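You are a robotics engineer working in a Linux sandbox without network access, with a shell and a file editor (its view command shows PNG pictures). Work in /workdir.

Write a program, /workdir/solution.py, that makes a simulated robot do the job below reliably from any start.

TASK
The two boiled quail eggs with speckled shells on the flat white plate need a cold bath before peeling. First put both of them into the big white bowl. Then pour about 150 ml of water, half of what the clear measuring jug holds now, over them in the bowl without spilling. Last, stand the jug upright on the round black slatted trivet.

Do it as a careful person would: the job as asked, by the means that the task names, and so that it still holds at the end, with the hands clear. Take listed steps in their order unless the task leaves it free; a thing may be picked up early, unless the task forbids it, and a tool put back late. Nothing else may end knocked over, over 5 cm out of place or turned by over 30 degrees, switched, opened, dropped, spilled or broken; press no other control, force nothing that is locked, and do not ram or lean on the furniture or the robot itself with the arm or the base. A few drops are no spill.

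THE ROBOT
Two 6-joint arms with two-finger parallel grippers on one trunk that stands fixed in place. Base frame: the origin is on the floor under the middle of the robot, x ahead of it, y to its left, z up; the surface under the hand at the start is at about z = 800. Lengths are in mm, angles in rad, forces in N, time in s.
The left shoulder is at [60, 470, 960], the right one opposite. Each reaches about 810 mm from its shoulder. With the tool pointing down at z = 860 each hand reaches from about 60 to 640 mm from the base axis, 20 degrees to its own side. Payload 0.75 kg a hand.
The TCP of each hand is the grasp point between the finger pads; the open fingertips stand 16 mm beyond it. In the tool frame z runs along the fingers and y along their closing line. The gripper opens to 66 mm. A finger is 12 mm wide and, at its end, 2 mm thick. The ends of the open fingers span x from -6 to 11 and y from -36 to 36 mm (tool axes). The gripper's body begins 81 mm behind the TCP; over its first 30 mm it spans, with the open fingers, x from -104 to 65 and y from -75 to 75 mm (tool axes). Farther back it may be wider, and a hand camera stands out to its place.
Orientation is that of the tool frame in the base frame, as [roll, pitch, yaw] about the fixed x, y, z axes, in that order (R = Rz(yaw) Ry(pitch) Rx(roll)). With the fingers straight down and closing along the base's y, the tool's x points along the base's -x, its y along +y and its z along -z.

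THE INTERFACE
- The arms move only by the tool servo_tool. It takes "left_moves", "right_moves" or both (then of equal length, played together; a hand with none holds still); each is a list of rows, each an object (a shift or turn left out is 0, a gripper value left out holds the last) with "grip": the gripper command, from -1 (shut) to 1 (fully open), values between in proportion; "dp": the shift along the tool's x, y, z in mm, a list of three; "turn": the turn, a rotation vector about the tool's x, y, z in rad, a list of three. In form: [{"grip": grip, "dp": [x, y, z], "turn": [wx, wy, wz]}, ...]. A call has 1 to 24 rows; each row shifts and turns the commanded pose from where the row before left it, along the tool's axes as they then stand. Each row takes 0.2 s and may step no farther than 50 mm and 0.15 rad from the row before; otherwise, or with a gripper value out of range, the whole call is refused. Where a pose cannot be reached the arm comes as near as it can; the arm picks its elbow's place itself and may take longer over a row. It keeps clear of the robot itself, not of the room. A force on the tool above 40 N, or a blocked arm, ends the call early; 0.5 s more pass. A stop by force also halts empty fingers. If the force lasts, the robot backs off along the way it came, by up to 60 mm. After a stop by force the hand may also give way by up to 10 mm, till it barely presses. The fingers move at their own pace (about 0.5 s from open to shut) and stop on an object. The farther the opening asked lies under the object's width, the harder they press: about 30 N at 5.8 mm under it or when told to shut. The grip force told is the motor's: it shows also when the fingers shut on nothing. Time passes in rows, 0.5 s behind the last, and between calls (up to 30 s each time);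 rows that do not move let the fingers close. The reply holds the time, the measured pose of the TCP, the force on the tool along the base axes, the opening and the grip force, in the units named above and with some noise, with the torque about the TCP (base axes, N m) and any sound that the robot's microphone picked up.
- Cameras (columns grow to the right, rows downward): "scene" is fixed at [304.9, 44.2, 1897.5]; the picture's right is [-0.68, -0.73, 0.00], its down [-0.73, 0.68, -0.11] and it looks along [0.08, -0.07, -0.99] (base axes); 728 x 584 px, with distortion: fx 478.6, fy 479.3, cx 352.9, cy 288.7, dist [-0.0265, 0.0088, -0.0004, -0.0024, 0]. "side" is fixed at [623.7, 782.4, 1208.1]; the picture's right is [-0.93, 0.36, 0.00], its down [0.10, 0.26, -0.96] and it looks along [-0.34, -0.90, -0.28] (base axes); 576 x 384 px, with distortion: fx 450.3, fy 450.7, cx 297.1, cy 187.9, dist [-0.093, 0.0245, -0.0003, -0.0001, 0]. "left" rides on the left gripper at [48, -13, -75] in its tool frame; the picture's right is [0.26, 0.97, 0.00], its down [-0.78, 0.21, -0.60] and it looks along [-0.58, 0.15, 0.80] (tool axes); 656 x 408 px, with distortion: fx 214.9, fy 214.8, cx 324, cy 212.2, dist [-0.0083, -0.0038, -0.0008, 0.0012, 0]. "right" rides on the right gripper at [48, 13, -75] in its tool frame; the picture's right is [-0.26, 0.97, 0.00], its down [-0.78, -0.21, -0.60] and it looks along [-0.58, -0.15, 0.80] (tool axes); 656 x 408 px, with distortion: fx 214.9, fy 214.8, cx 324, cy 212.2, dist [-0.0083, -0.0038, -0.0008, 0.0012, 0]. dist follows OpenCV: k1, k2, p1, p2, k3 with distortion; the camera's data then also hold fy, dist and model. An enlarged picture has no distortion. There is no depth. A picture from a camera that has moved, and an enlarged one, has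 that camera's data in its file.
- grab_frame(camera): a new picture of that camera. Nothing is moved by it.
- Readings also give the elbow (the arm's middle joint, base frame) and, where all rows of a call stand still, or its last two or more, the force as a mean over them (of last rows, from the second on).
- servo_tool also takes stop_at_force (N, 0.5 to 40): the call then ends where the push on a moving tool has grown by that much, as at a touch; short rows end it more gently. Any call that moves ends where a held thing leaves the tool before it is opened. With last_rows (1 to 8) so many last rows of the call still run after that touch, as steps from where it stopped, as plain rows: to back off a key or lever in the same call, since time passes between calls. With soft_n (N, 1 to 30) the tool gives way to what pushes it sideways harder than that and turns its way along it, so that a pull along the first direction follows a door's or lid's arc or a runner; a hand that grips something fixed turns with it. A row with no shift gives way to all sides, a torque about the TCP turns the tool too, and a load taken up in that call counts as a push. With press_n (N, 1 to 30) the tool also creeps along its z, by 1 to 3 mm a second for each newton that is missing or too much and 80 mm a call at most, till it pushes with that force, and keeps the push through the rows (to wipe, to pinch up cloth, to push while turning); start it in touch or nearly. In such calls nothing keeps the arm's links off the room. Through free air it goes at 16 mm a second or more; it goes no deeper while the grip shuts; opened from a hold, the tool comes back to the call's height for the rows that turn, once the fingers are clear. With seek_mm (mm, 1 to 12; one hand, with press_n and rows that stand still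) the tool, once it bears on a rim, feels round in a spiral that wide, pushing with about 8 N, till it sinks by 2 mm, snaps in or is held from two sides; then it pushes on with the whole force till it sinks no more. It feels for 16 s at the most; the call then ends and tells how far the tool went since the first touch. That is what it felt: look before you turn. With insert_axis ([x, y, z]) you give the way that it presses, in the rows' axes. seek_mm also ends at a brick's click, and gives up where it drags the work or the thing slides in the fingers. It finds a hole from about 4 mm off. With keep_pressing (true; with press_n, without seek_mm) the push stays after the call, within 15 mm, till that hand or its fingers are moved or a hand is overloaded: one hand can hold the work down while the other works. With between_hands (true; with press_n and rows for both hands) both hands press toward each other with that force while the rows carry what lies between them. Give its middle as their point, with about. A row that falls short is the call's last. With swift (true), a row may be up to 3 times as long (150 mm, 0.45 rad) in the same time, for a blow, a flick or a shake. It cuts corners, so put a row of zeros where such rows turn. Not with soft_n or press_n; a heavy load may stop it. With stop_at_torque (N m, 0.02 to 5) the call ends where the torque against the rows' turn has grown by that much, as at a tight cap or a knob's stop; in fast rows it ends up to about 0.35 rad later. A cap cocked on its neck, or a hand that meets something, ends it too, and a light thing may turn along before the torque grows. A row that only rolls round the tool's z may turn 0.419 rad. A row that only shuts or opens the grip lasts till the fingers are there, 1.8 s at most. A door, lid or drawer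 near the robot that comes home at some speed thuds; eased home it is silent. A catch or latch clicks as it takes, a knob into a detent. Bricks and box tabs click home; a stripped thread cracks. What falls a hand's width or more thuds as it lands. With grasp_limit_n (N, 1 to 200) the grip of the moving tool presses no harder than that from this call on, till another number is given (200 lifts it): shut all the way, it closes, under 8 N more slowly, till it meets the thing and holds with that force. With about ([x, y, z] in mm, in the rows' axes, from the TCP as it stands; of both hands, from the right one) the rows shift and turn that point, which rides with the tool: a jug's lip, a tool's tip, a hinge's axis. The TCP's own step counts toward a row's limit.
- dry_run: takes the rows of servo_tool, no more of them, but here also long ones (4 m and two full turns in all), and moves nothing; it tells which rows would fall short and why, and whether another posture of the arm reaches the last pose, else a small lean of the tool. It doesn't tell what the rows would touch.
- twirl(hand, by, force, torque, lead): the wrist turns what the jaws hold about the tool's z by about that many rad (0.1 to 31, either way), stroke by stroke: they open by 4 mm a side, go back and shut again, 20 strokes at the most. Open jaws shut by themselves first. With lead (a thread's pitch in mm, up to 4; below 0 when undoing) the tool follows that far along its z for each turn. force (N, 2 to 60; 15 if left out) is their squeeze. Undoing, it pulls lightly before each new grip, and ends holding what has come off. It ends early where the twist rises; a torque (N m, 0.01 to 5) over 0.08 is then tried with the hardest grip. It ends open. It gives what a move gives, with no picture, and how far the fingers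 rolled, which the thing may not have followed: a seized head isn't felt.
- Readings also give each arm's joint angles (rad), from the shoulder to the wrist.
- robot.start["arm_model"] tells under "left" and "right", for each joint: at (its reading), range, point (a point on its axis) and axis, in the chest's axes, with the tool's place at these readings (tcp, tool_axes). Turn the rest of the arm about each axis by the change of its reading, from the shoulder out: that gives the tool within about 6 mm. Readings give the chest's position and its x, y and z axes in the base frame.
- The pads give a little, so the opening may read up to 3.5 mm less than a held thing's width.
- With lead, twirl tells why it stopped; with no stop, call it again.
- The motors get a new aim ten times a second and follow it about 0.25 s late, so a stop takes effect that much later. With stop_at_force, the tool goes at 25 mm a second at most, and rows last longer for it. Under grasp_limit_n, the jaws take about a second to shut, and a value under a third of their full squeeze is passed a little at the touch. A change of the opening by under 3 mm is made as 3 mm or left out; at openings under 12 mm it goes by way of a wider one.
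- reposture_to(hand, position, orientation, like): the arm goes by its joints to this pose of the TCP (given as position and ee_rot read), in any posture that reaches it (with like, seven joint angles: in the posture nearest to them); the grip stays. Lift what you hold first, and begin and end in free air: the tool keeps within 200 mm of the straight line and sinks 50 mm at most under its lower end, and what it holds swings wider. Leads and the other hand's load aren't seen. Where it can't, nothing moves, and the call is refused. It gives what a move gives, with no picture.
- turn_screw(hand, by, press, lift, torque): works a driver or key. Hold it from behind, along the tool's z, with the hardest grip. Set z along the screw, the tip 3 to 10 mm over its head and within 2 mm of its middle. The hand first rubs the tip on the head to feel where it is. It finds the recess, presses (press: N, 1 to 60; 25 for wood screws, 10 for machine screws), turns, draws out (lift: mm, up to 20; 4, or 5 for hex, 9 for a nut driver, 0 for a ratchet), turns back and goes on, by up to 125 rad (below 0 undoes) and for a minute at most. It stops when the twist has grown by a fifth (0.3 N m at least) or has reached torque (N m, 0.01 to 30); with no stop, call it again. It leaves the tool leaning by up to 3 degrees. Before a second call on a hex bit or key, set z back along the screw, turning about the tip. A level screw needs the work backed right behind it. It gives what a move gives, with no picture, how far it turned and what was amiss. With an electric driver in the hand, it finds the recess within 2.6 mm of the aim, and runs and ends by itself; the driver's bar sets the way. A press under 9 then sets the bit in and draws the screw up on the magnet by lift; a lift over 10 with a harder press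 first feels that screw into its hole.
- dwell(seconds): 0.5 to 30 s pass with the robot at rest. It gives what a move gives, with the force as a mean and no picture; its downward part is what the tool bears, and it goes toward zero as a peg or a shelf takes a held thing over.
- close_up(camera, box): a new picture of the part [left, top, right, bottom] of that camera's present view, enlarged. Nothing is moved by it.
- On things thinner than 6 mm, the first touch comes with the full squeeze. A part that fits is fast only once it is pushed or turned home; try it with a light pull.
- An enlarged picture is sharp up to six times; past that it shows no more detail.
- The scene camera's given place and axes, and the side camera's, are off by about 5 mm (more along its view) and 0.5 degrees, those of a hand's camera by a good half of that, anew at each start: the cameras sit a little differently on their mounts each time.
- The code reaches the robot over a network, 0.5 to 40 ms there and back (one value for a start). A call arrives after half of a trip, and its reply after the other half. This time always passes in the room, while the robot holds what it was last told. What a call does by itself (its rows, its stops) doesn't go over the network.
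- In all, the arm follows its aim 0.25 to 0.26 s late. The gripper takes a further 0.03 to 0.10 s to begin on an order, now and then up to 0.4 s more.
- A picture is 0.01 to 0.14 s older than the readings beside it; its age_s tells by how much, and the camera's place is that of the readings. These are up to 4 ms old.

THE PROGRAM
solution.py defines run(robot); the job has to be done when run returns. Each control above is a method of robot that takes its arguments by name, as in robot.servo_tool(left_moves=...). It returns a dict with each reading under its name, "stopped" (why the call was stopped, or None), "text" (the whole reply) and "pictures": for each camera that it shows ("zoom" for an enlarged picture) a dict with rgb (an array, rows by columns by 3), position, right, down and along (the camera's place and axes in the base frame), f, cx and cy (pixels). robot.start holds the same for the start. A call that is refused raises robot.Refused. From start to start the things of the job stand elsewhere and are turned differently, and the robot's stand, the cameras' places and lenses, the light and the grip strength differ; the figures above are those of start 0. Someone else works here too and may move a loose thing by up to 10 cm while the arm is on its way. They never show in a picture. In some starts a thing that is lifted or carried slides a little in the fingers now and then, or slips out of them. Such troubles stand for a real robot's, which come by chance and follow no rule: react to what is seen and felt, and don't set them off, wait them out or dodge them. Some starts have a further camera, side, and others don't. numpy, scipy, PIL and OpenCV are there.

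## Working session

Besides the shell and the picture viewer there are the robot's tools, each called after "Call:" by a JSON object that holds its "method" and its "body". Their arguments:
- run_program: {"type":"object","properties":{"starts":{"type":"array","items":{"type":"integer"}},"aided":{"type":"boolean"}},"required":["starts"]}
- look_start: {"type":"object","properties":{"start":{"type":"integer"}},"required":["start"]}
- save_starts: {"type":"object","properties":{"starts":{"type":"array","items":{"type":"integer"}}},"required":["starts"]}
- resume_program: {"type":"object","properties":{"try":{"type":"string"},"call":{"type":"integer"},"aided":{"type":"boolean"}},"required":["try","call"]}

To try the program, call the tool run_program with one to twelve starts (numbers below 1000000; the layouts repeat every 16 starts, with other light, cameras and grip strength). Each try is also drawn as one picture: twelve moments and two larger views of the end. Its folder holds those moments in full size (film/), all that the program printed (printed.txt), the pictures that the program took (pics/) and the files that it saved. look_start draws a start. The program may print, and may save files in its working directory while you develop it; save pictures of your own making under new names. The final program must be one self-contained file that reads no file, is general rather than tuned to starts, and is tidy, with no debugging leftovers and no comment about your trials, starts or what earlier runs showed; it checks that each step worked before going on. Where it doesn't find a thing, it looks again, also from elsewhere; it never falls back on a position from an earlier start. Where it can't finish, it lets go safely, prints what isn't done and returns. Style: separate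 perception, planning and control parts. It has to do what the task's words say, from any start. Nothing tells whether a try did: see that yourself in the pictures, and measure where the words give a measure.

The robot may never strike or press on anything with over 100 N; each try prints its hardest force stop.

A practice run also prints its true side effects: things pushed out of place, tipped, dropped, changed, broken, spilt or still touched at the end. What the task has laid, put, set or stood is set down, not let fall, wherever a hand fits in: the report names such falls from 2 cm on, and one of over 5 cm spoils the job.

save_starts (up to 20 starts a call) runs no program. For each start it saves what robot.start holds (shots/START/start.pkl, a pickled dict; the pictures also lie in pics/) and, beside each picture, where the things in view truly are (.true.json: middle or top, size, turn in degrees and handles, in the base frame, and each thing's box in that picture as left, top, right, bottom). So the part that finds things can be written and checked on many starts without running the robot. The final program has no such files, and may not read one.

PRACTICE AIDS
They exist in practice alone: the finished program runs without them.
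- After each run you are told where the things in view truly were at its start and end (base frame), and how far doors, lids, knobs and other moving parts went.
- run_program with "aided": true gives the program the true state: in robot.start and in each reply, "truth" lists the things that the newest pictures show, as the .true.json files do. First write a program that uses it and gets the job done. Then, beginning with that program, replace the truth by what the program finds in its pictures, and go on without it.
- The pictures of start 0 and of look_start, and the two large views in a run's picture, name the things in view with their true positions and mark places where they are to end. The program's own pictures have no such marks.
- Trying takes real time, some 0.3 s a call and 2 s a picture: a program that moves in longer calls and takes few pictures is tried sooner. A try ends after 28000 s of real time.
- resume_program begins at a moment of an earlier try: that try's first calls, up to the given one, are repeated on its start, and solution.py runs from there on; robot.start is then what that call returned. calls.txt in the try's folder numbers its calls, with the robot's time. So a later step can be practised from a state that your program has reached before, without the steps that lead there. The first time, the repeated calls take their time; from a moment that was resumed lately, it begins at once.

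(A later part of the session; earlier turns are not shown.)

```bash
cd /workdir/dev; cat src/30_planning.py
```

```text
# ---------------------------------------------------------------------------------------------
# Planning
# ---------------------------------------------------------------------------------------------

def joints_for(hand, poses):
    """Joint angles for each pose, elbow up and wrist bent forward; out of reach the arm is straight."""
    wrist = wrist_of(poses) - SHOULDERS[hand]
    reach = np.linalg.norm(wrist, axis=-1)

    def corner(a, b, opposite):
        return np.arccos(np.clip((a * a + b * b - opposite * opposite) / (2 * a * b), -1, 1))

    waist = bearing(wrist)
    shoulder = np.arccos(wrist[..., 2] / reach) - corner(UPPER_ARM, reach, FOREARM) - ELBOW_BEND
    elbow = np.pi - corner(UPPER_ARM, FOREARM, reach) + ELBOW_BEND
    forearm = rot('z', waist) @ rot('y', shoulder + elbow - np.pi / 2)
    m = np.swapaxes(forearm, -1, -2) @ poses[..., :3, :3] @ rot('y', -np.pi / 2)
    return np.stack([waist, shoulder, elbow, np.arctan2(m[..., 1, 0], -m[..., 2, 0]),
                     np.arccos(np.clip(m[..., 0, 0], -1, 1)), np.arctan2(m[..., 0, 1], m[..., 0, 2])], -1)


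def within_reach(hand, frame, reach=FULL_REACH):
    """The pose, drawn toward the shoulder if the wrist would be farther from it than `reach`."""
    wrist = wrist_of(frame) - SHOULDERS[hand]
    return shifted(frame, wrist * min(0.0, reach / np.linalg.norm(wrist) - 1))


def elbow_for(hand, joints):
    lean = joints[..., 1:2] + ELBOW_BEND
    return SHOULDERS[hand] + UPPER_ARM * (np.sin(lean) * direction(joints[..., 0]) + np.cos(lean) * UP)


def pose_for(hand, joints):
    forearm = rot('z', joints[0]) @ rot('y', joints[1] + joints[2] - np.pi / 2)
    axes = forearm @ rot('x', joints[3]) @ rot('y', joints[4]) @ rot('x', joints[5]) @ rot('y', np.pi / 2)
    return pose(elbow_for(hand, joints) + FOREARM * forearm[:, 0] + HAND_LENGTH * axes[:, 2], axes)


def arm_balls(hand, poses):
    """Centres and radii of balls that cover the wrist, the forearm and the upper arm."""
    wrist, elbow = wrist_of(poses), elbow_for(hand, joints_for(hand, poses))
    chains = [(poses[:, :3, 3] - 125 * poses[:, :3, 2], wrist, 3), (wrist, elbow, 7), (elbow, SHOULDERS[hand], 6)]
    centres = np.stack([a + t * (b - a) for a, b, n in chains for t in np.arange(n) / n], 1)
    return centres, np.full(centres.shape[1], 34.0)


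def hand_points(hand, opening):
    """Points on the gripper's surface in the tool frame."""
    side = 1 if hand == 'right' else -1
    grid = itertools.product
    rail = [*grid((-20, 0, 20), np.linspace(-75, 75, 9), [-81]), *grid((-32, 32), np.linspace(-75, 75, 9), (-92, -104))]
    camera = [(x, 13 * side + y, z) for x, z in ((44, -84), (58, -71), (66, -84), (52, -96)) for y in (-12, 12)]
    mount = [(x, y, z) for x, z in ((-97, -100), (-104, -124), (-78, -108), (-58, -116), (-64, -142))
             for y in (-22, 0, 22)]
    return np.vstack([finger_points(opening, -1), finger_points(opening, 1), rail, camera, mount])


def jug_points():
    """Points on the jug's surface in its own frame."""
    rings = [circle(h * UP, np.interp(h, [0, JUG_HEIGHT], [JUG_BASE_RADIUS, JUG_RADIUS]), 16)
             for h in np.linspace(0, JUG_HEIGHT, 6)]
    handle = list(itertools.product([-HANDLE_RADIUS - 5], (-11, 11), (35, 60, 85, 110, 130)))
    return np.vstack([*rings, handle, LIP])


@dataclass
class Solid:
    """A thing that is round or square as seen from above, with its outline as (distance from the axis, height)."""
    axis: np.ndarray
    profile: list
    square: bool = False


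def post(axis, radius, top, square=False):
    return Solid(axis, [(0, top), (radius, top), (radius + 1, COUNTER)], square)


def obstacles(world, with_jug=True):
    things = [Solid(world.bowl, BOWL_PROFILE), Solid(world.plate, PLATE_PROFILE)]
    things += [post(cup, CUP_RADIUS + 1, CUP_RIM + 2) for cup in world.cups]
    if world.bowl is not None and world.plate is not None:
        things += [post(world.middle + place, half, top, square=True) for place, half, top in FITTINGS]
    if with_jug and world.jug is not None:
        foot, top = world.jug[:3, 3], world.jug[2, 3] + JUG_HEIGHT
        things += [post(foot, JUG_RADIUS + SPOUT_LENGTH, top), post(foot - 82 * world.jug[:3, 0], 22, top - 8)]
    return [thing for thing in things if thing.axis is not None]


def gap_to(points, things):
    """For each point, the distance to the nearest of the things; below zero inside one."""
    gap = np.full(points.shape[:-1], np.inf)
    for thing in things:
        corners = np.array(thing.profile, float)
        radius = abs(points - thing.axis)[..., :2].max(-1) if thing.square else span(points, thing.axis)
        near = (radius < corners[-1, 0] + 80) & (points[..., 2] < corners[:, 1].max() + 80)
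        flat = np.stack([radius[near], points[..., 2][near]], -1)[:, None]
        start, edge = corners[:-1], np.diff(corners, axis=0)
        along = np.clip(((flat - start) * edge).sum(-1) / (edge * edge).sum(-1), 0, 1)
        distance = np.linalg.norm(flat - start - along[..., None] * edge, axis=-1).min(-1)
        inside = flat[:, 0, 1] < np.interp(flat[:, 0, 0], *corners.T, right=-np.inf)
        gap[near] = np.minimum(gap[near], np.where(inside, -distance, distance))
    return gap


def clearance(hand, poses, carried, things):
    """The least distance of the arm, and of points `carried` in its tool frame, from the things and the robot."""
    points = transform(poses, carried)
    balls, radii = arm_balls(hand, poses)
    stand = np.maximum(points[..., 0] - STAND_FRONT, points[..., 2] - STAND_TOP)
    bases = [post(shoulder, 85, 1010) for shoulder in SHOULDERS.values()]
    bases.append(post(park_pose(OTHER_HAND[hand])[:3, 3], 125, 1400))
    upper_arm = np.linalg.norm(points[:, :, None] - balls[:, None, -6:], axis=-1) - 45
    return min(gaps.min() for gaps in (gap_to(points, things + bases), gap_to(balls, things) - radii, stand, upper_arm))


def strain(hand, poses):
    """0 for a way on which the arm is at ease, more near its limits, infinite past them."""
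    poses = np.asarray(poses)
    joints = joints_for(hand, poses)
    reach = np.linalg.norm(wrist_of(poses) - SHOULDERS[hand], axis=-1)
    margins = [(592 - reach.max()) / 40, (1.17 - joints[:, 1].max()) / 0.1, (2.95 - joints[:, 2].max()) / 0.25,
               (joints[:, 4].min() - 0.2) / 0.3, (2.12 - joints[:, 4].max()) / 0.15,
               (2.95 - abs(joints[:, [3, 5]]).max()) / 0.3, (2.4 - abs(joints[:, 0]).max()) / 0.3]
    if len(poses) > 1 and abs(np.diff(joints, axis=0)).max() > 1.5:
        return np.inf
    return sum(shortfall(margin) for margin in margins)


def overload(hand, poses, payload, weight, strength):
    """Cost of raising the shoulder, along a way, against more than its strength; `payload` is in the tool frame."""
    poses = np.asarray(poses)
    joints = joints_for(hand, poses)
    places = (elbow_for(hand, joints), wrist_of(poses), poses[:, :3, 3], transform(poses, payload)[:, 0])
    levers = [((place - SHOULDERS[hand]) * direction(joints[:, 0])).sum(-1) / 1000 for place in places]
    excess = np.maximum(np.dot((*ARM_WEIGHTS, weight), levers) - strength, 0)
    return 30 * np.maximum(-np.diff(joints[:, 1]), 0) @ excess[1:]


def shortfall(margin):
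    return np.inf if margin < 0 else (1 - min(margin, 1)) ** 2


def way_cost(hand, poses, carried, things, least=6.0):
    cost = strain(hand, poses)
    if np.isfinite(cost):
        cost += 2 * shortfall((clearance(hand, np.asarray(poses), carried, things) - least) / 22)
    return cost


def cheapest(options):
    """The (cost, choice) pairs that can be done, the best first."""
    return sorted((option for option in options if np.isfinite(option[0])), key=lambda option: option[0])


def park_pose(hand):
    """Folded back out of the overhead camera's way; the hand's camera has the robot's stand behind the fingers."""
    side = 1 if hand == 'right' else -1
    return pose(at_height(SHOULDERS[hand] + 290 * direction(1.66 * side), 1130), pointing_down(2.86 * side))


def lookout_poses(hand):
    """Poses from which a hand's camera overlooks its side of the counter."""
    headings = np.array([0.3, 0.75, 1.2]) * (1 if hand == 'right' else -1)
    return [pose(at_height(SHOULDERS[hand] + 380 * direction(heading), 1100), pointing_down(heading, 0.1))
            for heading in headings]


def joint_way(hand, start, goal, carried, things):
    """Poses of an even move of all joints, arched upward as far as the things below need; or None."""
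    first, last = joints_for(hand, np.array([start, goal]))
    least = min(25, clearance(hand, np.array([start, goal]), carried, things) - 1)
    count = int(max(abs(last - first) / (0.07, 0.07, 0.07, 0.12, 0.1, 0.12))) + 3
    for arch in (0.0, 0.15, 0.3, 0.5):
        poses = [pose_for(hand, first + t * (last - first) - np.sin(np.pi * t) * arch * np.eye(6)[1])
                 for t in np.linspace(0, 1, count)[1:]]
        if clearance(hand, np.array(poses), carried, things) >= least:
            return poses
    return None


EGG_IN_TOOL = np.array([2.0, 0.0, 8.5])
EGG_OPENING, EGG_RELEASE, EGG_SQUEEZE = 44.0, 38.0, 5.0
EGG_CARRY_HEIGHT = 950.0


def egg_pose(centre, heading, pitch, spin=0.0):
    axes = pointing_down(heading, pitch) @ rot('z', spin)
    return pose(centre - axes @ EGG_IN_TOOL, axes)


def over(frame, height):
    return shifted(frame, (height - frame[2, 3]) * UP)


def look_from(hand, low, rim, height=115.0):
    """The pose, above `low` or nearer to a dish, from which the hand's camera takes in the dish's rim."""
    place = at_height(nearer_to(low[:3, 3], rim, 50), max(EGG_CARRY_HEIGHT, rim[2] + height))
    return within_reach(hand, pose(place, low[:3, :3]), EASY_REACH + 8)


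def egg_way_cost(world, hand, low, opening, others):
    """Cost of going straight down to a pose at which the fingertips are just above what an egg lies on."""
    if not np.isfinite(strain(hand, [low])):
        return np.inf
    high = within_reach(hand, over(low, EGG_CARRY_HEIGHT), EASY_REACH)
    poses, points = np.array([high, *line(high, low, 40)]), hand_points(hand, opening)
    tips = points[:, 2] > -1
    cost = way_cost(hand, poses, points[~tips], obstacles(world), least=7)
    gap = gap_to(transform(low, points[tips]), obstacles(world)).min()
    nearest = gap_to(transform(low, points), [post(egg.centre, 16, egg.centre[2] + 12) for egg in others]).min()
    return cost + 2 * shortfall((gap + 6) / 10) + 2 * shortfall((nearest + 3) / 14)


def egg_pick_options(world, hand, egg):
    """Ways to pinch an egg across its width, as (heading, pitch)."""
    others = [other for other in world.eggs if other is not egg]
    options = []
    for flip, skew, pitch in itertools.product((0, np.pi), (0, -0.3, 0.3, -0.6, 0.6), (0, -0.25, 0.25, 0.38, 0.5)):
        heading = egg.yaw + flip + skew
        low = egg_pose(egg.centre, heading, pitch)
        cost = egg_way_cost(world, hand, low, EGG_OPENING, others) + 0.6 * world.doubt(hand, low)
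        options.append((cost + 3 * skew ** 2 + 2 * abs(pitch), (heading, pitch)))
    return cheapest(options)


def egg_place_options(world, hand):
    """Poses at which a held egg lies on the bowl's floor, beside the middle and clear of an egg already there.

    A bowl at the edge of the reach calls for a finer search, with the hand spun and the egg just above the floor.
    """
    others = [egg for egg in world.eggs if world.in_bowl(egg)]
    middle = at_height(world.bowl, BOWL_FLOOR + EGG_WIDTH / 2)
    outward = bearing(middle - SHOULDERS[hand])

    def option(side, radius, turn, pitch, spin, gap):
        spot = middle + radius * direction(outward + side) + gap * UP
        low = egg_pose(spot, outward + turn, pitch, spin)
        cost = 2 * shortfall((min((span(spot, egg.centre) for egg in others), default=np.inf) - 28) / 16)
        cost += egg_way_cost(world, hand, low, EGG_RELEASE, others) if np.isfinite(cost) else 0
        return cost + 0.3 * abs(turn) + pitch + 0.2 * abs(np.cos(side)) + 0.3 * abs(spin) + gap / 10, low

    plain = itertools.product(angles(8), [23], (0, -0.5, 0.5), (0, 0.25, 0.45, 0.6), [0], [0])
    fine = itertools.product(angles(12), (20, 32), [0], (0.15, 0.25, 0.35, 0.45, 0.55), (0, -0.7, 0.7), (0, 7))
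    options = cheapest(itertools.starmap(option, plain))
    return options if options and options[0][0] < 1.5 else cheapest([*options, *itertools.starmap(option, fine)])


def relay_spots(world):
    """Where an egg can lie on the way, as (price, centre): on the plate or, if need be, on the counter beside it."""
    under = at_height(world.plate, COUNTER + EGG_WIDTH / 2)
    beside = [spot for gap in (48, 85) for spot in circle(under, PLATE_RADIUS + gap, 24)]
    return ([(0.0, spot) for spot in circle(at_height(world.plate, PLATE_FLOOR + EGG_WIDTH / 2), 42, 12)]
            + [(2.0, spot) for spot in beside if spot[0] < world.middle[0] + 60 and world.is_free(spot, 40)])


def egg_relay_options(world, hand):
    """Poses at which a hand can lay an egg down so that the other hand can take it to the bowl."""
    other = OTHER_HAND[hand]
    options = []
    for place_cost, _ in egg_place_options(world, other)[:1]:
        for price, spot in relay_spots(world):
            yaw = bearing(spot - SHOULDERS[other])
            for pick_cost, _ in egg_pick_options(world, other, Egg(spot, yaw))[:1]:
                for low in (egg_pose(spot, heading, 0.0) for heading in (yaw, yaw + np.pi)):
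                    cost = egg_way_cost(world, hand, low, EGG_RELEASE, world.eggs)
                    options.append((price + place_cost + pick_cost + cost, low))
    return cheapest(options)


@dataclass
class EggMove:
    """Which hand takes which egg how and, if it can't reach the bowl, where it leaves the egg for the other hand."""
    hand: str
    egg: Egg
    heading: float
    pitch: float
    relay: np.ndarray = None


def plan_egg(world, relay_price=2.5):
    """The easiest next move of an egg toward the bowl; or None."""
    picks = [(cost, EggMove(hand, egg, *pick)) for hand in SHOULDERS for egg in world.eggs if not world.in_bowl(egg)
             for cost, pick in egg_pick_options(world, hand, egg)[:1]]
    places = {hand: egg_place_options(world, hand)[:1] for hand in SHOULDERS}
    options = cheapest((cost + more, move) for cost, move in picks for more, _ in places[move.hand])
    if not options or options[0][0] > relay_price:
        for cost, move in picks:
            rest = replace(world, eggs=[egg for egg in world.eggs if egg is not move.egg])
            options += [(cost + more + relay_price, replace(move, relay=low))
                        for more, low in egg_relay_options(rest, move.hand)[:1]]
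    return cheapest(options)[0][1] if options else None


@dataclass(frozen=True)
class HandleGrasp:
    """A pinch across the thickness of the jug's handle, from one side and slantwise from above.

    The fingers get in only until the gripper's rail meets the jug's rim. So the pinch lies as high as the handle's
    top allows, and `skew` swings the rail away from the jug.
    """
    hand: str
    side: int
    pitch: float
    skew: float = 0.0
    flip: bool = True

    OPENING, SLIT = 28.0, 17.0

    def in_jug(self, sag=0.0):
        """The tool's pose in the jug's frame, when the jug has sagged by `sag` toward its spout."""
        axes = pointing_down(self.side * (np.pi / 2 - self.skew), self.pitch) @ rot('z', np.pi * self.flip)
        return pose((-HANDLE_RADIUS, 0, PINCH_HEIGHT + 33 * (self.pitch - 0.96)), rot('y', -sag) @ axes)

    def approach(self, jug):
        """The poses above the jug, at the start of the last stretch, and at the pinch."""
        pinch = jug @ self.in_jug()
        ready = shifted(pinch, -64 * pinch[:3, 2])
        return [shifted(ready, (50 if self.flip else 90) * UP), ready, pinch]

    def viewpoint(self, world):
        """Where to look at the jug from; a camera under the fingers draws back and looks down, if there is room."""
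        above = self.approach(world.jug)[0]
        away = 55 * UP - 70 * direction(bearing(above[:3, 2]))
        for share, nod in () if self.flip else itertools.product((1.0, 0.6, 0.0), (0.25, 0.12)):
            way = line(above, shifted(above, share * away) @ pose(axes=rot('y', nod)))
            if way_cost(self.hand, way, hand_points(self.hand, self.OPENING), obstacles(world)) < 1.5:
                return way[-1]
        return above

    def price(self):
        return 3 * abs(self.pitch - 0.98) + 55 * (self.skew - 0.12) ** 2

    def effort(self, poses, filling, strength):
        """Cost to the shoulder of taking the jug through the poses."""
        middle = transform(np.linalg.inv(self.in_jug(SAG)), 45 * UP)
        return overload(self.hand, poses, middle, JUG_WEIGHT[filling], strength)

    def load(self, sag):
        """Points of the gripper and of the jug in it, in the tool frame."""
        jug = transform(np.linalg.inv(self.in_jug(sag)), jug_points())
        return np.vstack([hand_points(self.hand, HANDLE_THICKNESS), jug])


SAG = 0.09
CARRY_HEIGHT = 935.0
DRY_TILT, STEEPEST_TILT, POURED_PER_RAD = 0.9, 1.36, 1000.0
HANDLE_GRASPS = [HandleGrasp(*choice) for choice in
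                 itertools.product(SHOULDERS, (-1, 1), (0.87, 0.96, 1.08), (0.12, 0.0, -0.1), (False, True))]


def pouring_pose(target, heading, tilt):
    """The jug's pose at a tilt, with its lip just short of the target and its wall clear of the bowl's rim."""
    slope = tilt + 0.14
    height = BOWL_RIM + 36 * np.cos(tilt) ** 0.5 + min(146 * np.cos(slope), 100 / np.tan(slope))
    axes = rot('z', heading) @ rot('y', tilt)
    return pose(at_height(target - 20 * direction(heading), height) - axes @ LIP, axes)


def swing(hand, start, goal, long_way=False):
    """Poses that carry a jug upright from `start` to `goal`; it rises early and sinks late."""
    shoulder = SHOULDERS[hand]
    a, b = wrist_of(start) - shoulder, wrist_of(goal) - shoulder
    waist = wrap(bearing(b) - bearing(a))
    change = goal[:3, :3] @ start[:3, :3].T
    spin = wrap(bearing(change[:, 0]) - waist)
    spin = waist + spin - long_way * np.sign(spin) * 2 * np.pi
    rest = rotation_vector(start[:3, :3].T @ rot('z', -spin) @ goal[:3, :3])
    count = int(max(np.linalg.norm(b - a) / 25, abs(spin) / 0.12)) + 2
    poses = []
    for t in np.linspace(0, 1, count):
        axes = rot('z', t * spin) @ start[:3, :3] @ rotation(t * rest)
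        rise = t ** 4 if b[2] < a[2] else 1 - (1 - t) ** 4
        radius = (1 - t) * np.hypot(*a[:2]) + t * np.hypot(*b[:2])
        wrist = shoulder + radius * direction(bearing(a) + t * waist) + (a[2] + rise * (b[2] - a[2])) * UP
        poses.append(pose(wrist + HAND_LENGTH * axes[:, 2], axes))
    return poses


def carry_way(world, grasp, start, goal):
    """The better way round for a held jug, as (cost, poses)."""
    things, load = obstacles(world, with_jug=False), grasp.load(SAG)
    for long_way in (False, True):
        poses = swing(grasp.hand, start, goal, long_way)
        cost = way_cost(grasp.hand, poses, load, things, least=10)
        if np.isfinite(cost):
            return 0.3 * cost + 0.01 * len(poses), poses
    return np.inf, None


def lifted(grasp, jug, height=CARRY_HEIGHT):
    return shifted(jug, (height - jug[2, 3]) * UP) @ grasp.in_jug(SAG)


def rest_cost(world, grasp, jug, height, taking):
    """Cost of taking the jug from a pose, or leaving it there, by way of a height straight above it."""
    above, ready, pinch = grasp.approach(jug)
    away = above if taking else shifted(ready, 40 * UP)
    empty = [away, *line(away, ready, 45), *line(ready, pinch, 20)]
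    loaded = [pinch, *line(pinch, lifted(grasp, jug, height), 45)]
    if not np.isfinite(strain(grasp.hand, empty + loaded)):
        return np.inf
    things = obstacles(world, with_jug=False)
    return max(way_cost(grasp.hand, empty, hand_points(grasp.hand, grasp.OPENING), things),
               way_cost(grasp.hand, loaded, grasp.load(0), things))


def pour_options(world, grasp, eye, strength):
    """Headings from which the jug can be tipped over the bowl while the water stays in view of `eye`."""
    things, load, held = obstacles(world, with_jug=False), grasp.load(SAG), grasp.in_jug(SAG)
    shore = circle(at_height(world.bowl, BOWL_FLOOR + 15), 70, 24)
    options = []
    for heading in angles(24):
        poses = np.array([pouring_pose(world.bowl, heading, tilt) @ held for tilt in np.linspace(0, 1.35, 10)])
        cost = way_cost(grasp.hand, poses, load, things, least=8)
        if np.isfinite(cost):
            balls, radii = arm_balls(grasp.hand, poses[-2:-1])
            gripper = transform(poses[-2], hand_points(grasp.hand, HANDLE_THICKNESS))
            seen = in_sight(eye, shore, np.vstack([balls[0], gripper]), np.r_[radii, np.full(len(gripper), 14.0)])
            cost += grasp.effort(poses, 'full', strength) + grasp.effort(poses[::-1], 'half', strength)
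            options.append((cost + 3 * shortfall((seen.mean() - 0.35) / 0.55), heading))
    return cheapest(options)


def in_sight(eye, points, centres, radii):
    """Which of the points are not hidden from the eye by any of the balls."""
    rays = points - eye
    rays /= np.linalg.norm(rays, axis=-1, keepdims=True)
    return (np.linalg.norm(np.cross((centres - eye)[None], rays[:, None]), axis=-1) > radii).all(1)


def trivet_options(world, grasp):
    """Poses on the trivet at which the jug can be left, each with the height to come in at."""
    inward = direction(bearing(SHOULDERS[grasp.hand] - world.trivet))
    options = []
    for yaw, offset in itertools.product(angles(36), (0.0, 16.0)):
        jug = pose(world.trivet + offset * inward, rot('z', yaw))
        if np.isfinite(strain(grasp.hand, [jug @ grasp.in_jug()])):
            for height, price in ((CARRY_HEIGHT, 0.0), (TRIVET_TOP + 55, 0.1)):
                options.append((rest_cost(world, grasp, jug, height, False) + price + offset / 25, (jug, height)))
    return cheapest(options)


def stopping_places(world):
    """Where the jug can be stood down on the way: where it is, and on the free counter between there and the bowl."""
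    here = world.jug[:3, 3]
    turns = bearing(here - world.bowl) + np.array([-0.2, 0.0, 0.2])
    beside = at_height(world.bowl, COUNTER) + (BOWL_RADIUS + JUG_RADIUS + 28) * direction(turns)
    return [here] + [place for place in beside
                     if 30 < span(place, here) < 160 and place[0] < here[0] + 20 and world.is_free(place, JUG_RADIUS)]


@dataclass
class Turn:
    """Turning the jug on the spot by a pinch across its rim: the tool's poses, and how the jug is left."""
    hand: str
    way: list
    rest: np.ndarray

    OPENING = 40.0

    @property
    def above(self):
        return shifted(self.way[0], 70 * UP)


def turn_options(world):
    """For each heading to which the jug can be turned without its handle meeting anything, the easiest turn."""
    things = obstacles(world, with_jug=False)
    pinches = [pose(axes=rot('z', place)) @ pose((JUG_RADIUS - 2, 0, JUG_HEIGHT - 8), rot('y', JUG_TAPER))
               @ pose(axes=pointing_down(side * np.pi / 2))
               for place, side in itertools.product((-2.1, -1.55, -1.0, 1.0, 1.55, 2.1), (-1, 1))]

    def option(jugs, hand, pinch):
        turn = Turn(hand, list(jugs @ pinch), jugs[-1])
        cost = way_cost(hand, [turn.above, *turn.way], hand_points(hand, Turn.OPENING), things)
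        return cost + 0.03 * len(jugs) + 0.6 * world.doubt(hand, turn.way[0]), turn

    options = []
    for sense, count in itertools.product((-1, 1), range(6, 37, 3)):
        jugs = np.array([world.jug @ pose(axes=rot('z', sense * np.radians(5 * step))) for step in range(count + 1)])
        gaps = gap_to(transform(jugs, jug_points()), things).min(1)
        if gaps.min() > min(gaps[0], 8) - 1:
            options += cheapest(option(jugs, hand, pinch) for hand in SHOULDERS for pinch in pinches)[:1]
    return cheapest(options)


@dataclass
class Leg:
    """One spell of holding the jug: how it is held, the heading to pour at (or None) and where it is left."""
    grasp: HandleGrasp
    heading: float
    rest: np.ndarray
    height: float


class JugPlanner:
    """Finds the way to pour and to bring the jug to the trivet.

    Where no one grasp serves for all of it, the jug is turned and stood down on the way for a new grasp.
    Where the handle is hard to get at, the jug is first turned on the spot.
    Each search gives (cost, step), and `full` tells whether the water is still to be poured.
    """
    NONE, STOP_PRICE, TURN_PRICE = (np.inf, None), 2.2, 5.5

    def __init__(self, world, eye, strength):
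        self.world, self.strength = world, strength
        self.stops = [pose(place, rot('z', yaw)) for place in stopping_places(world) for yaw in angles(24)]
        self.pours = cache(lambda grasp: pour_options(world, grasp, eye, strength)[:8])
        self.trivet_rests = cache(lambda grasp: trivet_options(world, grasp))
        self.after_stop = cache(lambda stop, full: self.take(self.stops[stop], full, self.to_trivet, 8.0)[0])

    def plan(self, full):
        """The next leg or turn for a jug that stands."""
        best = self.first_leg(self.world.jug, full, np.inf)
        if best[0] > self.TURN_PRICE + 1.5:
            for cost, turn in turn_options(self.world):
                cost += self.TURN_PRICE
                cost += self.first_leg(turn.rest, full, best[0] - cost)[0]
                best = min(best, (cost, turn), key=lambda found: found[0])
        return best

    def first_leg(self, jug, full, bound):
        return self.with_stop_if_need_be(self.take(jug, full, self.to_trivet, bound),
                                         lambda direct: self.take(jug, full, self.to_stop, min(bound, direct)))

    def plan_on(self, grasp, start, full):
        """The rest of the leg for a jug that is held."""
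        return self.with_stop_if_need_be(self.to_trivet(grasp, start, full, np.inf),
                                         lambda direct: self.to_stop(grasp, start, full, direct))

    def with_stop_if_need_be(self, direct, search):
        return direct if direct[0] < self.STOP_PRICE + 1 else min(direct, search(direct[0]), key=lambda found: found[0])

    def take(self, jug, full, onward, bound):
        best = self.NONE
        for cost, grasp in cheapest((rest_cost(self.world, grasp, jug, CARRY_HEIGHT, True) + grasp.price(), grasp)
                                    for grasp in HANDLE_GRASPS):
            pinch, top = jug @ grasp.in_jug(), lifted(grasp, jug)
            cost += self.effort(grasp, line(pinch, top), full) + 1.2 * self.world.doubt(grasp.hand, pinch)
            if cost < bound - 0.3:
                more, leg = onward(grasp, top, full, bound - cost)
                if cost + more < bound:
                    best, bound = (cost + more, leg), cost + more
        return best

    def to_trivet(self, grasp, start, full, bound):
        return self.route(grasp, start, full, full, self.trivet_rests(grasp), bound)

    def to_stop(self, grasp, start, full, bound):
        best = self.NONE
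        costs = cheapest((rest_cost(self.world, grasp, stop, CARRY_HEIGHT, False) + self.STOP_PRICE
                          + span(stop[:3, 3], self.world.jug[:3, 3]) / 200, index)
                         for index, stop in enumerate(self.stops))
        for pour in (True, False) if full else (False,):
            if not pour or self.pours(grasp):
                rests = cheapest((cost + self.after_stop(index, full and not pour), (self.stops[index], CARRY_HEIGHT))
                                 for cost, index in costs if cost < bound - 0.5)
                best = min(best, self.route(grasp, start, full, pour, rests, bound), key=lambda found: found[0])
                bound = min(bound, best[0])
        return best

    def route(self, grasp, start, full, pour, rests, bound):
        """The best way under `bound` from the tool pose `start`, by a pour if asked, to one of the rests."""
        best = self.NONE
        if not rests or rests[0][0] >= bound:
            return best
        for cost, heading in self.pours(grasp) if pour else [(0.0, None)]:
            via = start
            if pour and cost + rests[0][0] < bound:
                via = pouring_pose(self.world.bowl, heading, 0.0) @ grasp.in_jug(SAG)
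                cost += self.carrying(grasp, start, via, full)
            for price, (rest, height) in rests[:30]:
                if cost + price >= bound - 0.2:
                    break
                total = cost + price + self.carrying(grasp, via, lifted(grasp, rest, height), full and not pour)
                if total < bound:
                    best, bound = (total, Leg(grasp, heading, rest, height)), total
        return best

    def carrying(self, grasp, start, goal, full):
        cost, poses = carry_way(self.world, grasp, start, goal)
        return cost + self.effort(grasp, poses, full) if poses else cost

    def effort(self, grasp, poses, full):
        return grasp.effort(poses, 'full' if full else 'half', self.strength)
```

```bash
cd /workdir/dev; sed -n 1,340p src/40_control.py
```

```text
# ---------------------------------------------------------------------------------------------
# Control
# ---------------------------------------------------------------------------------------------

class Trouble(Exception):
    """A step did not go as planned; the robot has to look again before it goes on, at most `tries` times."""

    def __init__(self, reason, tries=5):
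        super().__init__(reason)
        self.tries = tries


class Camera:
    """Takes pictures and finds the things of the job in them."""

    def __init__(self, robot, name, put_right=lambda view: view):
        self.robot, self.name, self.put_right = robot, name, put_right
        self.view = View(robot.start['pictures'][name])

    def grab(self):
        return View(self.robot.grab_frame(camera=self.name)['pictures'][self.name])

    def look(self):
        self.view = self.put_right(self.grab())
        return self.view

    def zoom(self, centre, radius):
        box = self.view.box_around(circle(centre, radius, 16))
        return self.put_right(View(self.robot.close_up(camera=self.name, box=box)['pictures']['zoom']))

    def trivet(self, last_seen):
        guesses = itertools.chain([] if last_seen is None else [last_seen], trivet_guesses(self.view))
        found = (fit_trivet(self.zoom(guess, 125), guess) for guess in guesses)
        return next((trivet for trivet in found if trivet is not None), None)

    def jug(self, trivet):
        for guess in jug_guesses(self.view):
            if trivet is not None and span(guess, trivet) < TRIVET_RADIUS:
                guess = level_with(self.view, guess, TRIVET_TOP + JUG_HEIGHT)
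            jug = fit_jug(self.zoom(guess, 115), guess)
            if jug is not None:
                return jug
        return None

    def eggs(self, world):
        """The eggs in the bowl, on the plate and, if some are still missing, on the counter nearby."""
        eggs = []
        for dish, floor, radius in ((world.bowl, BOWL_FLOOR, 70), (world.plate, PLATE_FLOOR, 88)):
            if dish is not None:
                middle = at_height(dish, floor + EGG_WIDTH / 2)
                eggs += find_eggs(self.zoom(middle, 110), middle, radius)
        if len(eggs) < EGG_COUNT and world.plate is not None:
            for guess in loose_egg_guesses(self.view, world.plate):
                if gap_to(guess[None], obstacles(world))[0] > -25:
                    eggs += find_eggs(self.zoom(guess, 80), guess, 25)[:1]
        return eggs[:EGG_COUNT]

    def fill_in(self, world, before, with_eggs):
        """Adds to the world what it still lacks and a new picture shows; tells whether it is complete."""
        view = self.look()
        if world.bowl is None:
            world.bowl = find_white_disc(view, BOWL_RADIUS, BOWL_RIM)
        if world.plate is None:
            world.plate = find_white_disc(view, PLATE_RADIUS, PLATE_RIM)
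        if world.trivet is None:
            world.trivet = self.trivet(before.trivet)
        if world.jug is None:
            world.jug = self.jug(world.trivet)
        if not world.cups:
            world.cups = [cup for cup in find_cups(view) if world.jug is None or span(cup, world.jug[:3, 3]) > 80]
        if with_eggs and len(world.eggs) < EGG_COUNT:
            world.eggs += [egg for egg in self.eggs(world)
                           if all(span(egg.centre, known.centre) > 22 for known in world.eggs)]
        return world.is_laid_out() and (not with_eggs or len(world.eggs) >= EGG_COUNT)


class Arm:
    """One arm.

    Goals are true poses; `error` (from the hand's camera) and `lag` (from the readings) turn them into commands.
    `seat` is the camera's pose in the tool frame.
    While the fingers are shut, `taken_at` is the pose at which they took hold; `grasp` is how they hold the jug.
    """

    def __init__(self, robot, hand):
        self.robot, self.hand = robot, hand
        self.camera = Camera(robot, hand, self.put_right)
        self.note(robot.start)
        self.command = self.reading
        self.seat, self.seat_is_checked = np.linalg.inv(self.reading) @ self.camera.view.frame, False
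        self.error, self.lag = np.zeros(6), np.zeros(6)
        self.taken_at, self.grasp, self.stalls = None, None, 0

    def note(self, reply):
        axes = Rotation.from_euler('xyz', reply[self.hand + '_ee_rot']).as_matrix()
        self.reading = pose(reply[self.hand + '_position'], axes)
        self.opening = reply[self.hand + '_grip_width']

    @property
    def pose(self):
        """Where the tool is believed to be."""
        return plus(self.reading, self.error)

    @property
    def tcp(self):
        return self.pose[:3, 3]

    @property
    def jug(self):
        """Where a jug that is held is believed to be."""
        return self.pose @ np.linalg.inv(self.grasp.in_jug(SAG))

    def put_right(self, view):
        """A picture of the hand's camera with the fingers blanked out, and from where the hand is believed to be."""
        view.place(self.pose @ self.seat)
        for side in (-1, 1):
            view.hide(transform(self.pose, finger_points(self.opening, side)[:-4]))
        return view

    def check_seat(self):
        """Corrects the camera's seat by where it sees the open fingers."""
        view = self.camera.grab()
        view.place(self.seat)
        motion = sight_fingers(view, self.opening)
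        if motion is not None:
            self.seat, self.seat_is_checked = motion @ self.seat, True

    def correct(self, motion):
        """Takes over an error that the hand's last picture has shown."""
        self.error = difference(motion @ self.pose, self.reading)
        self.camera.view.place(self.pose @ self.seat)

    def sight_dish(self, centre, radius):
        """Corrects the hand by a look at a dish; tells whether the dish was there."""
        motion = sight_dish(self.camera.look(), self.tcp, centre, radius)
        if motion is not None:
            self.correct(motion)
        return motion is not None

    def send(self, rows, **options):
        reply = self.robot.servo_tool(**{self.hand + '_moves': rows}, **options)
        self.note(reply)
        if reply['stopped'] or 'out of reach' in reply['text']:
            self.command, self.lag = self.reading, np.zeros(6)
            self.stalls += self.holds_handle()
            raise Trouble(f'the {self.hand} arm ' + ('was stopped' if reply['stopped'] else 'has fallen short'))

    def follow(self, goals, step=40.0, turn=0.13):
        """Moves through the poses, at most `step` and `turn` a row."""
        commands = [self.command]
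        for goal in goals:
            commands += line(commands[-1], within_reach(self.hand, plus(plus(goal, -self.error), self.lag)), step, turn)
        moves = [np.linalg.inv(a) @ b for a, b in zip(commands, commands[1:])]
        rows = [{'dp': move[:3, 3].tolist(), 'turn': rotation_vector(move[:3, :3]).tolist()} for move in moves]
        for first in range(0, len(rows), 24):
            self.send(rows[first:first + 24])
        self.command = commands[-1]

    def miss(self, goal):
        return difference(goal, self.pose)

    def take_up(self, goal, gain=0.8):
        """Adds to later commands what the soft joints have left the tool short of the goal."""
        limit = np.array([22, 22, 26, 0.09, 0.09, 0.09])
        self.lag = np.clip(self.lag + gain * self.miss(goal), -limit, limit)

    def reach(self, goal, step=15.0, stages=1, tries=1):
        """Goes straight to the goal in stages, making up for the lag after each, and tries again while it is off."""
        length = np.linalg.norm(goal[:3, 3] - self.tcp)
        for stage in line(self.pose, goal, length / stages + 1e-3, np.inf)[:-1] + tries * [goal]:
            self.follow([stage], step, 0.07)
            off = np.linalg.norm(self.miss(stage)[:3])
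            self.take_up(stage)
            if self.taken_at is None and self.lag[2] < -18:
                raise Trouble(f'something is in the way of the {self.hand} hand')
            if stage is goal and off < 2.5:
                break

    def rise(self, goal, step=20.0):
        """Goes up; the lag then lies the other way than on the way down."""
        self.lag = np.r_[max(self.lag[2], 8.0) * UP, 0, 0, 0]
        self.reach(goal, step)

    def rise_to(self, height):
        if self.tcp[2] < height - 18:
            self.rise(within_reach(self.hand, over(self.pose, height), EASY_REACH))

    def travel(self, goal, world):
        """Takes the hand through free air to a pose, from higher up if there is no way otherwise."""
        for height in (EGG_CARRY_HEIGHT, 1040, 1120):
            self.rise_to(height)
            way = joint_way(self.hand, self.command, goal, hand_points(self.hand, self.opening + 10), obstacles(world))
            if way is not None:
                self.error, self.lag = np.zeros(6), np.zeros(6)
                return self.follow(way, 25.0 if self.holds_egg() else 48.0, 0.145)
        raise Trouble(f'the {self.hand} arm has no free way')

    def open_to(self, opening):
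        self.taken_at = None
        self.send([{'grip': 2 * opening / FULL_OPENING - 1}])

    def close(self, force):
        self.taken_at = self.pose
        self.send([{'grip': -1.0}], grasp_limit_n=force)
        self.wait(0.5)

    def wait(self, seconds):
        self.note(self.robot.dwell(seconds=seconds))

    def holds_egg(self):
        return self.taken_at is not None and self.grasp is None and 18 < self.opening < 38

    def holds_handle(self):
        return self.taken_at is not None and self.grasp is not None and 5 < self.opening < 17


class Job:
    """Looks, takes the next step, and looks again, until all is done."""

    def __init__(self, robot):
        self.arms = {hand: Arm(robot, hand) for hand in SHOULDERS}
        self.overhead = Camera(robot, 'scene')
        self.world = World()
        self.content, self.poured, self.blind_tilt = 2 * PORTION, 0.0, DRY_TILT + 0.29
        self.troubles, self.is_stuck = Counter(), False

    @property
    def wanted(self):
        """Midway between the amount that the task names and half of what the jug was seen to hold."""
        return (PORTION + np.clip(self.content / 2, 0.85 * PORTION, 1.15 * PORTION)) / 2

    @property
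    def level(self):
        return level_for(self.content - self.poured)

    def eggs_are_in(self):
        return self.poured > 0 or sum(map(self.world.in_bowl, self.world.eggs)) >= EGG_COUNT

    def needs_water(self):
        return self.poured < self.wanted - 15

    def jug_is_on_trivet(self):
        world = self.world
        return world.jug is not None and world.trivet is not None and span(world.jug[:3, 3], world.trivet) < 32

    def undone(self):
        steps = {'the eggs are not both in the bowl': self.world.bowl is None or not self.eggs_are_in(),
                 'the water is not poured': self.needs_water(),
                 'the jug is not on the trivet': not self.jug_is_on_trivet()}
        return [step for step, is_open in steps.items() if is_open]

    def do(self):
        """Goes on until all is done, or until the same trouble keeps coming back."""
        for _ in range(16):
            try:
                self.put_back()
                self.survey()
                if not self.undone():
                    break
                if self.eggs_are_in():
                    self.move_jug()
                else:
                    self.move_egg()
            except Trouble as trouble:
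                self.note(trouble)
            if self.is_stuck:
                break
        with suppress(Trouble):
            self.put_back()
            self.park()

    def note(self, trouble):
        print(f'Looking again, because {trouble}.')
        self.troubles[str(trouble)] += 1
        self.is_stuck |= self.troubles[str(trouble)] >= trouble.tries

    @contextmanager
    def attempt(self, arm, frame):
        """Notes it if taking hold at a pose fails, so that the next plan prefers another."""
        try:
            yield
        except Trouble:
            self.world.failures.append((arm.hand, frame))
            raise

    def put_back(self):
        """Returns what a hand still holds to where it was taken."""
        for arm in self.arms.values():
            if arm.holds_egg():
                self.put_egg_back(arm)
            elif arm.holds_handle():
                self.put_jug_back(arm)

    # Looking

    def park(self):
        for arm in self.arms.values():
            if np.linalg.norm(arm.reading[:3, 3] - park_pose(arm.hand)[:3, 3]) > 30:
                arm.travel(park_pose(arm.hand), self.world)
                if not arm.seat_is_checked:
                    arm.check_seat()

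    def vantage_points(self, world):
        """The overhead camera, twice, and then each hand's camera from above the counter."""
        yield from 2 * [self.overhead]
        for arm in self.arms.values():
            arm.open_to(FULL_OPENING)
            for lookout in lookout_poses(arm.hand):
                arm.travel(lookout, world)
                if world.dish_near(arm.tcp):
                    arm.sight_dish(*world.dish_near(arm.tcp))
                yield arm.camera
            self.park()

    def survey(self):
        """Finds everything anew, with the hands out of the way."""
        self.park()
        world = World(failures=self.world.failures)
        for camera in self.vantage_points(world):
            if camera.fill_in(world, self.world, with_eggs=not self.poured):
                break
        self.world = world
        self.park()
        if not world.is_laid_out():
            raise Trouble('not everything could be found', tries=2)
        if self.poured:
            self.measure_water()
        elif self.eggs_are_in():
            self.measure_content()

    def measure_content(self):
        view = self.overhead.zoom(transform(self.world.jug, JUG_HEIGHT * UP)[0], 115)
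        self.content = water_in_jug(view, self.world.jug) or self.content

    def measure_water(self):
        water = water_in_bowl(self.overhead.zoom(self.world.bowl, 135), self.world.bowl)
        if water is None:
            raise Trouble('the bowl is not to be seen where it was')
        self.poured = water or self.poured
```

```bash
cd /workdir/dev; sed -n 341,700p src/40_control.py
```

```text
    def bowl_has_moved(self):
        """Sees from overhead whether the bowl stands elsewhere now, while a hand is busy, and notes where."""
        world = self.world
        bowl = find_white_disc(self.overhead.look(), BOWL_RADIUS, BOWL_RIM, near=world.bowl)
        if bowl is None or span(bowl, world.bowl) < 8:
            return False
        world.eggs = [Egg(egg.centre + world.in_bowl(egg) * (bowl - world.bowl), egg.yaw) for egg in world.eggs]
        world.bowl = bowl
        return True

    def trivet_has_moved(self):
        trivet = fit_trivet(self.overhead.zoom(self.world.trivet, 210), self.world.trivet, 120)
        if trivet is None or span(trivet, self.world.trivet) < 8:
            return False
        self.world.trivet = trivet
        return True

    def follow_up(self):
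        return self.bowl_has_moved() | self.trivet_has_moved()

    # The eggs

    def move_egg(self):
        move = plan_egg(self.world)
        if move is None:
            raise Trouble('no egg that is left can be found and reached')
        arm = self.arms[move.hand]
        with self.attempt(arm, egg_pose(move.egg.centre, move.heading, move.pitch)):
            self.pick_egg(arm, move.egg, move.heading, move.pitch)
        if move.relay is not None:
            return self.put_egg(arm, move.relay)
        for _ in range(3):
            places = egg_place_options(self.world, arm.hand)
            if not places:
                raise Trouble('the bowl is out of reach')
            try:
                return self.put_egg(arm, places[0][1])
            except Trouble as trouble:
                if not arm.holds_egg():
                    raise
                self.note(trouble)
                arm.travel(look_from(arm.hand, arm.taken_at, self.world.plate), self.world)
                self.bowl_has_moved()

    def find_dish(self, arm, low):
        """Brings the hand over the dish nearest to a pose and corrects it by the rim; tells whether that was seen."""
        centre, radius = self.world.dish_near(low[:3, 3])
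        for height in (115, 200):
            arm.travel(look_from(arm.hand, low, centre, height), self.world)
            if arm.sight_dish(centre, radius):
                return True
        return False

    def egg_seen(self, view, egg, within):
        eggs = [found for found in find_eggs(view, egg.centre, 45) if span(found.centre, egg.centre) < within]
        if not eggs:
            raise Trouble('the egg is no longer where it was')
        return min(eggs, key=lambda found: span(found.centre, egg.centre))

    def pick_egg(self, arm, egg, heading, pitch):
        arm.grasp = None
        arm.open_to(EGG_OPENING)
        if not self.find_dish(arm, egg_pose(egg.centre, heading, pitch)):
            raise Trouble('the dish is not under the hand')
        if span(egg.centre, self.world.dish_near(egg.centre)[0]) > 80:
            arm.reach(over(egg_pose(egg.centre, heading, pitch), EGG_CARRY_HEIGHT), 30)
            arm.camera.look()
        egg = self.egg_seen(arm.camera.view, egg, 22)
        try:
            arm.reach(shifted(egg_pose(egg.centre, heading, pitch), 42 * UP), stages=2)
            low = egg_pose(self.egg_seen(arm.camera.look(), egg, 15).centre, heading, pitch)
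            arm.reach(shifted(low, 24 * UP), 8, tries=2)
            arm.reach(low, 6, stages=2, tries=2)
            arm.close(EGG_SQUEEZE)
        finally:
            arm.rise_to(EGG_CARRY_HEIGHT)
        if not arm.holds_egg():
            raise Trouble('the egg is not in the fingers')

    def put_egg(self, arm, low):
        """Carries the egg to a dish, makes sure of where that is, and lays the egg in it."""
        if not self.find_dish(arm, low):
            raise Trouble('the dish is not under the hand')
        if not arm.holds_egg():
            raise Trouble('the egg has slipped out')
        rim, _ = self.world.dish_near(low[:3, 3])
        arm.reach(over(low, rim[2] + 45), 15, stages=2)
        if self.bowl_has_moved():
            raise Trouble('the bowl has been moved')
        self.lay_egg(arm, low)

    def put_egg_back(self, arm):
        self.find_dish(arm, arm.taken_at)
        self.lay_egg(arm, arm.taken_at)

    def lay_egg(self, arm, low):
        arm.reach(shifted(low, 20 * UP), 12, stages=3)
        arm.reach(shifted(low, 2 * UP), 6, stages=2, tries=2)
        arm.open_to(EGG_RELEASE)
        arm.rise_to(EGG_CARRY_HEIGHT)

    # The jug

    def planner(self):
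        """A planner that asks less of the shoulders for each time that an arm has stalled with the jug."""
        strength = SHOULDER_STRENGTH - 0.6 * sum(arm.stalls for arm in self.arms.values())
        return JugPlanner(self.world, self.overhead.view.eye, strength)

    def move_jug(self):
        step = self.planner().plan(self.needs_water())[1]
        if step is None:
            raise Trouble('the jug cannot be reached or brought to its place', tries=2)
        if isinstance(step, Turn):
            self.turn_jug(step)
        else:
            self.use_jug(step)

    def turn_jug(self, turn):
        """Pinches the rim and turns the jug where it stands."""
        arm, pinch = self.arms[turn.hand], turn.way[0]
        arm.grasp = None
        arm.open_to(turn.OPENING)
        with self.attempt(arm, pinch):
            arm.travel(turn.above, self.world)
            self.see_jug(arm, afresh=True)
            try:
                arm.reach(shifted(pinch, 38 * UP), tries=2)
                arm.reach(pinch, 8, stages=2, tries=2)
                arm.close(15)
                arm.follow(eased(turn.way, 6, 0.06))
            finally:
                arm.open_to(turn.OPENING)
                arm.rise_to(turn.above[2, 3])

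    def use_jug(self, leg):
        """Takes the jug, pours if the plan says so, and stands it down again."""
        arm = self.arms[leg.grasp.hand]
        with self.attempt(arm, self.world.jug @ leg.grasp.in_jug()):
            self.take_jug(arm, leg.grasp)
            self.lift_jug(arm)
        for _ in range(4):
            try:
                if leg.heading is not None:
                    self.pour(arm, leg.heading)
                return self.stand_jug(arm, leg)
            except Trouble as trouble:
                if not arm.holds_handle():
                    raise
                self.note(trouble)
                self.hold_upright(arm)
                self.follow_up()
                leg = self.planner().plan_on(arm.grasp, arm.pose, self.needs_water())[1]
                if leg is None:
                    raise Trouble('the jug has to be taken in another way') from trouble

    def see_jug(self, arm, afresh):
        motion = sight_jug(arm.camera.look(), arm.pose, self.world.jug, self.level, afresh)
        if motion is None:
            raise Trouble('the jug is not to be seen where it was')
        arm.correct(motion)
        if np.linalg.norm(arm.error[:3]) > 36:
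            raise Trouble('the jug has been moved')

    def take_jug(self, arm, grasp):
        """Pinches the handle's edge first and then, with the fingers barely open so they clear the jug, all of it."""
        above, ready, pinch = grasp.approach(self.world.jug)
        arm.grasp = grasp
        arm.open_to(grasp.OPENING)
        arm.travel(grasp.viewpoint(self.world), self.world)
        self.see_jug(arm, afresh=True)
        arm.reach(above, 25)
        try:
            for _ in range(3):
                arm.reach(ready, 20, tries=2)
                self.see_jug(arm, afresh=False)
                if abs(arm.miss(ready)[:3] @ ready[:3, 1]) < 4:
                    break
            arm.reach(shifted(pinch, -12 * pinch[:3, 2]), 8, stages=3, tries=2)
            arm.close(200)
            arm.error[:3] += (arm.miss(pinch)[:3] @ pinch[:3, 1]) * pinch[:3, 1]
            depth = 0 if arm.opening > HANDLE_THICKNESS - 0.2 else 6
            arm.open_to(grasp.SLIT)
            arm.reach(shifted(pinch, depth * pinch[:3, 2]), 4, tries=2)
            arm.close(200)
            if not arm.holds_handle():
                raise Trouble('the handle is not in the fingers')
        except Trouble:
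            self.let_go(arm, self.world.jug)
            raise

    def lift_jug(self, arm):
        jug = self.world.jug
        arm.lag = np.array([0, 0, 12.0, 0, 0, 0])
        arm.reach(lifted(arm.grasp, jug, jug[2, 3] + 35), 6)
        if not arm.holds_handle():
            self.let_go(arm, arm.jug)
            raise Trouble('the jug has slipped out')
        self.glide(arm, [arm.pose, lifted(arm.grasp, jug)], 10)

    def let_go(self, arm, jug):
        ready = arm.grasp.approach(jug)[1]
        arm.open_to(arm.grasp.OPENING)
        arm.lag = np.array([0, 0, 6.0, 0, 0, 0])
        arm.reach(ready, 10, stages=2)
        arm.reach(shifted(ready, 50 * UP), 25)

    def hold_upright(self, arm):
        arm.rise(lifted(arm.grasp, pose(arm.jug[:3, 3], rot('z', bearing(arm.jug[:3, 0])))), 12)

    def carry_jug(self, arm, goal):
        self.glide(arm, carry_way(self.world, arm.grasp, arm.pose, goal)[1] or swing(arm.hand, arm.pose, goal), 16)

    def glide(self, arm, way, step):
        """Takes the jug along a way without a jerk."""
        arm.follow(eased(way, step, 0.07))
        arm.take_up(way[-1])
        if not arm.holds_handle():
            raise Trouble('the jug has slipped out')

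    def pour(self, arm, heading):
        """Tips the jug by small steps until the bowl shows the wanted amount."""
        def tipped(start, end):
            tilts = np.linspace(start, end, int(abs(end - start) / 0.05) + 2)[1:]
            return [pouring_pose(self.world.bowl, heading, tilt) @ arm.grasp.in_jug(SAG) for tilt in tilts]

        self.carry_jug(arm, tipped(0, 0)[-1])
        self.measure_water()
        self.see_held_rim(arm)
        tilt, first = 0.0, DRY_TILT + self.poured / POURED_PER_RAD
        try:
            for goal in np.linspace(0, first, 4)[1:]:
                way, tilt = tipped(tilt, goal), goal
                arm.follow(way)
                arm.take_up(way[-1])
            for _ in range(60):
                before = self.poured
                self.measure_water()
                missing, rise = self.wanted - self.poured, self.poured - before
                if missing < 4:
                    break
                if tilt > (STEEPEST_TILT if self.poured else self.blind_tilt):
                    self.blind_tilt = min(tilt + 0.05, STEEPEST_TILT)
                    raise Trouble('the bowl is not seen to fill')
                if missing > 3 * rise:
                    step = np.clip(0.3 * missing / POURED_PER_RAD, 0.008, 0.025)
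                    way, tilt = tipped(tilt, tilt + step), tilt + step
                    arm.follow(way)
                arm.wait(1.8)
        finally:
            arm.lag[2] += 6
            arm.follow(tipped(tilt, 0))
        arm.take_up(tipped(0, 0)[-1])
        self.measure_water()
        if self.needs_water():
            raise Trouble('there is too little water in the bowl')

    def see_held_rim(self, arm):
        """Corrects the hand by where the overhead camera sees the rim of the jug in it."""
        rim = transform(arm.jug, JUG_HEIGHT * UP)[0]
        clearness, seen = find_rim(self.overhead.zoom(rim, 115), rim, 40)
        if clearness > 0.18 and span(seen, rim) < 40:
            arm.error[:3] += seen - rim

    def see_held_foot(self, arm):
        """Corrects the hand by the water in the jug, which shows where the foot is even if the jug hangs askew."""
        water = transform(arm.jug, self.level * UP)[0]
        clearness, seen = find_water(self.overhead.zoom(water, 115), water, self.level, 45)
        if clearness > 0.4 and span(seen, water) < 50:
            arm.error[:3] += seen - water
        else:
            self.see_held_rim(arm)

    def stand_jug(self, arm, leg):
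        """Carries the jug to its rest, makes sure that nothing has been moved there, and sets it down."""
        rest = leg.rest
        if self.follow_up():
            raise Trouble('something has been moved')
        self.carry_jug(arm, lifted(arm.grasp, rest, leg.height))
        arm.reach(lifted(arm.grasp, rest, rest[2, 3] + 45), 12, stages=2)
        if self.follow_up():
            raise Trouble('something has been moved')
        self.see_held_foot(arm)
        self.lower_jug(arm, rest)

    def put_jug_back(self, arm):
        if span(arm.tcp, arm.taken_at[:3, 3]) > 30:
            self.hold_upright(arm)
            self.carry_jug(arm, lifted(arm.grasp, self.world.jug))
        self.lower_jug(arm, self.world.jug)

    def lower_jug(self, arm, rest):
        """Lowers the jug by small steps until the hand no longer follows, and lets go."""
        def gap():
            return arm.jug[2, 3] - rest[2, 3]

        sinking_lag = np.clip(arm.lag[2], -6.0, 0.0)
        if gap() > 32:
            arm.reach(lifted(arm.grasp, rest, rest[2, 3] + 32), 8, tries=3)
        arm.lag[2] = sinking_lag
        for height in np.arange(min(gap(), 32) - 4, -44, -4):
            goal = lifted(arm.grasp, rest, rest[2, 3] + height)
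            arm.follow([goal], 2)
            if arm.miss(goal)[2] < -8 - max(0.0, gap() - 10):
                self.world.jug = rest
                return self.let_go(arm, arm.jug)
        raise Trouble('the jug has found nothing to stand on')


def run(robot):
    job = Job(robot)
    job.do()
    if job.undone():
        print(f'Not done: {"; ".join(job.undone())}.')
    else:
        print(f'Done, with about {job.poured:.0f} of {job.content:.0f} ml in the bowl.')
```

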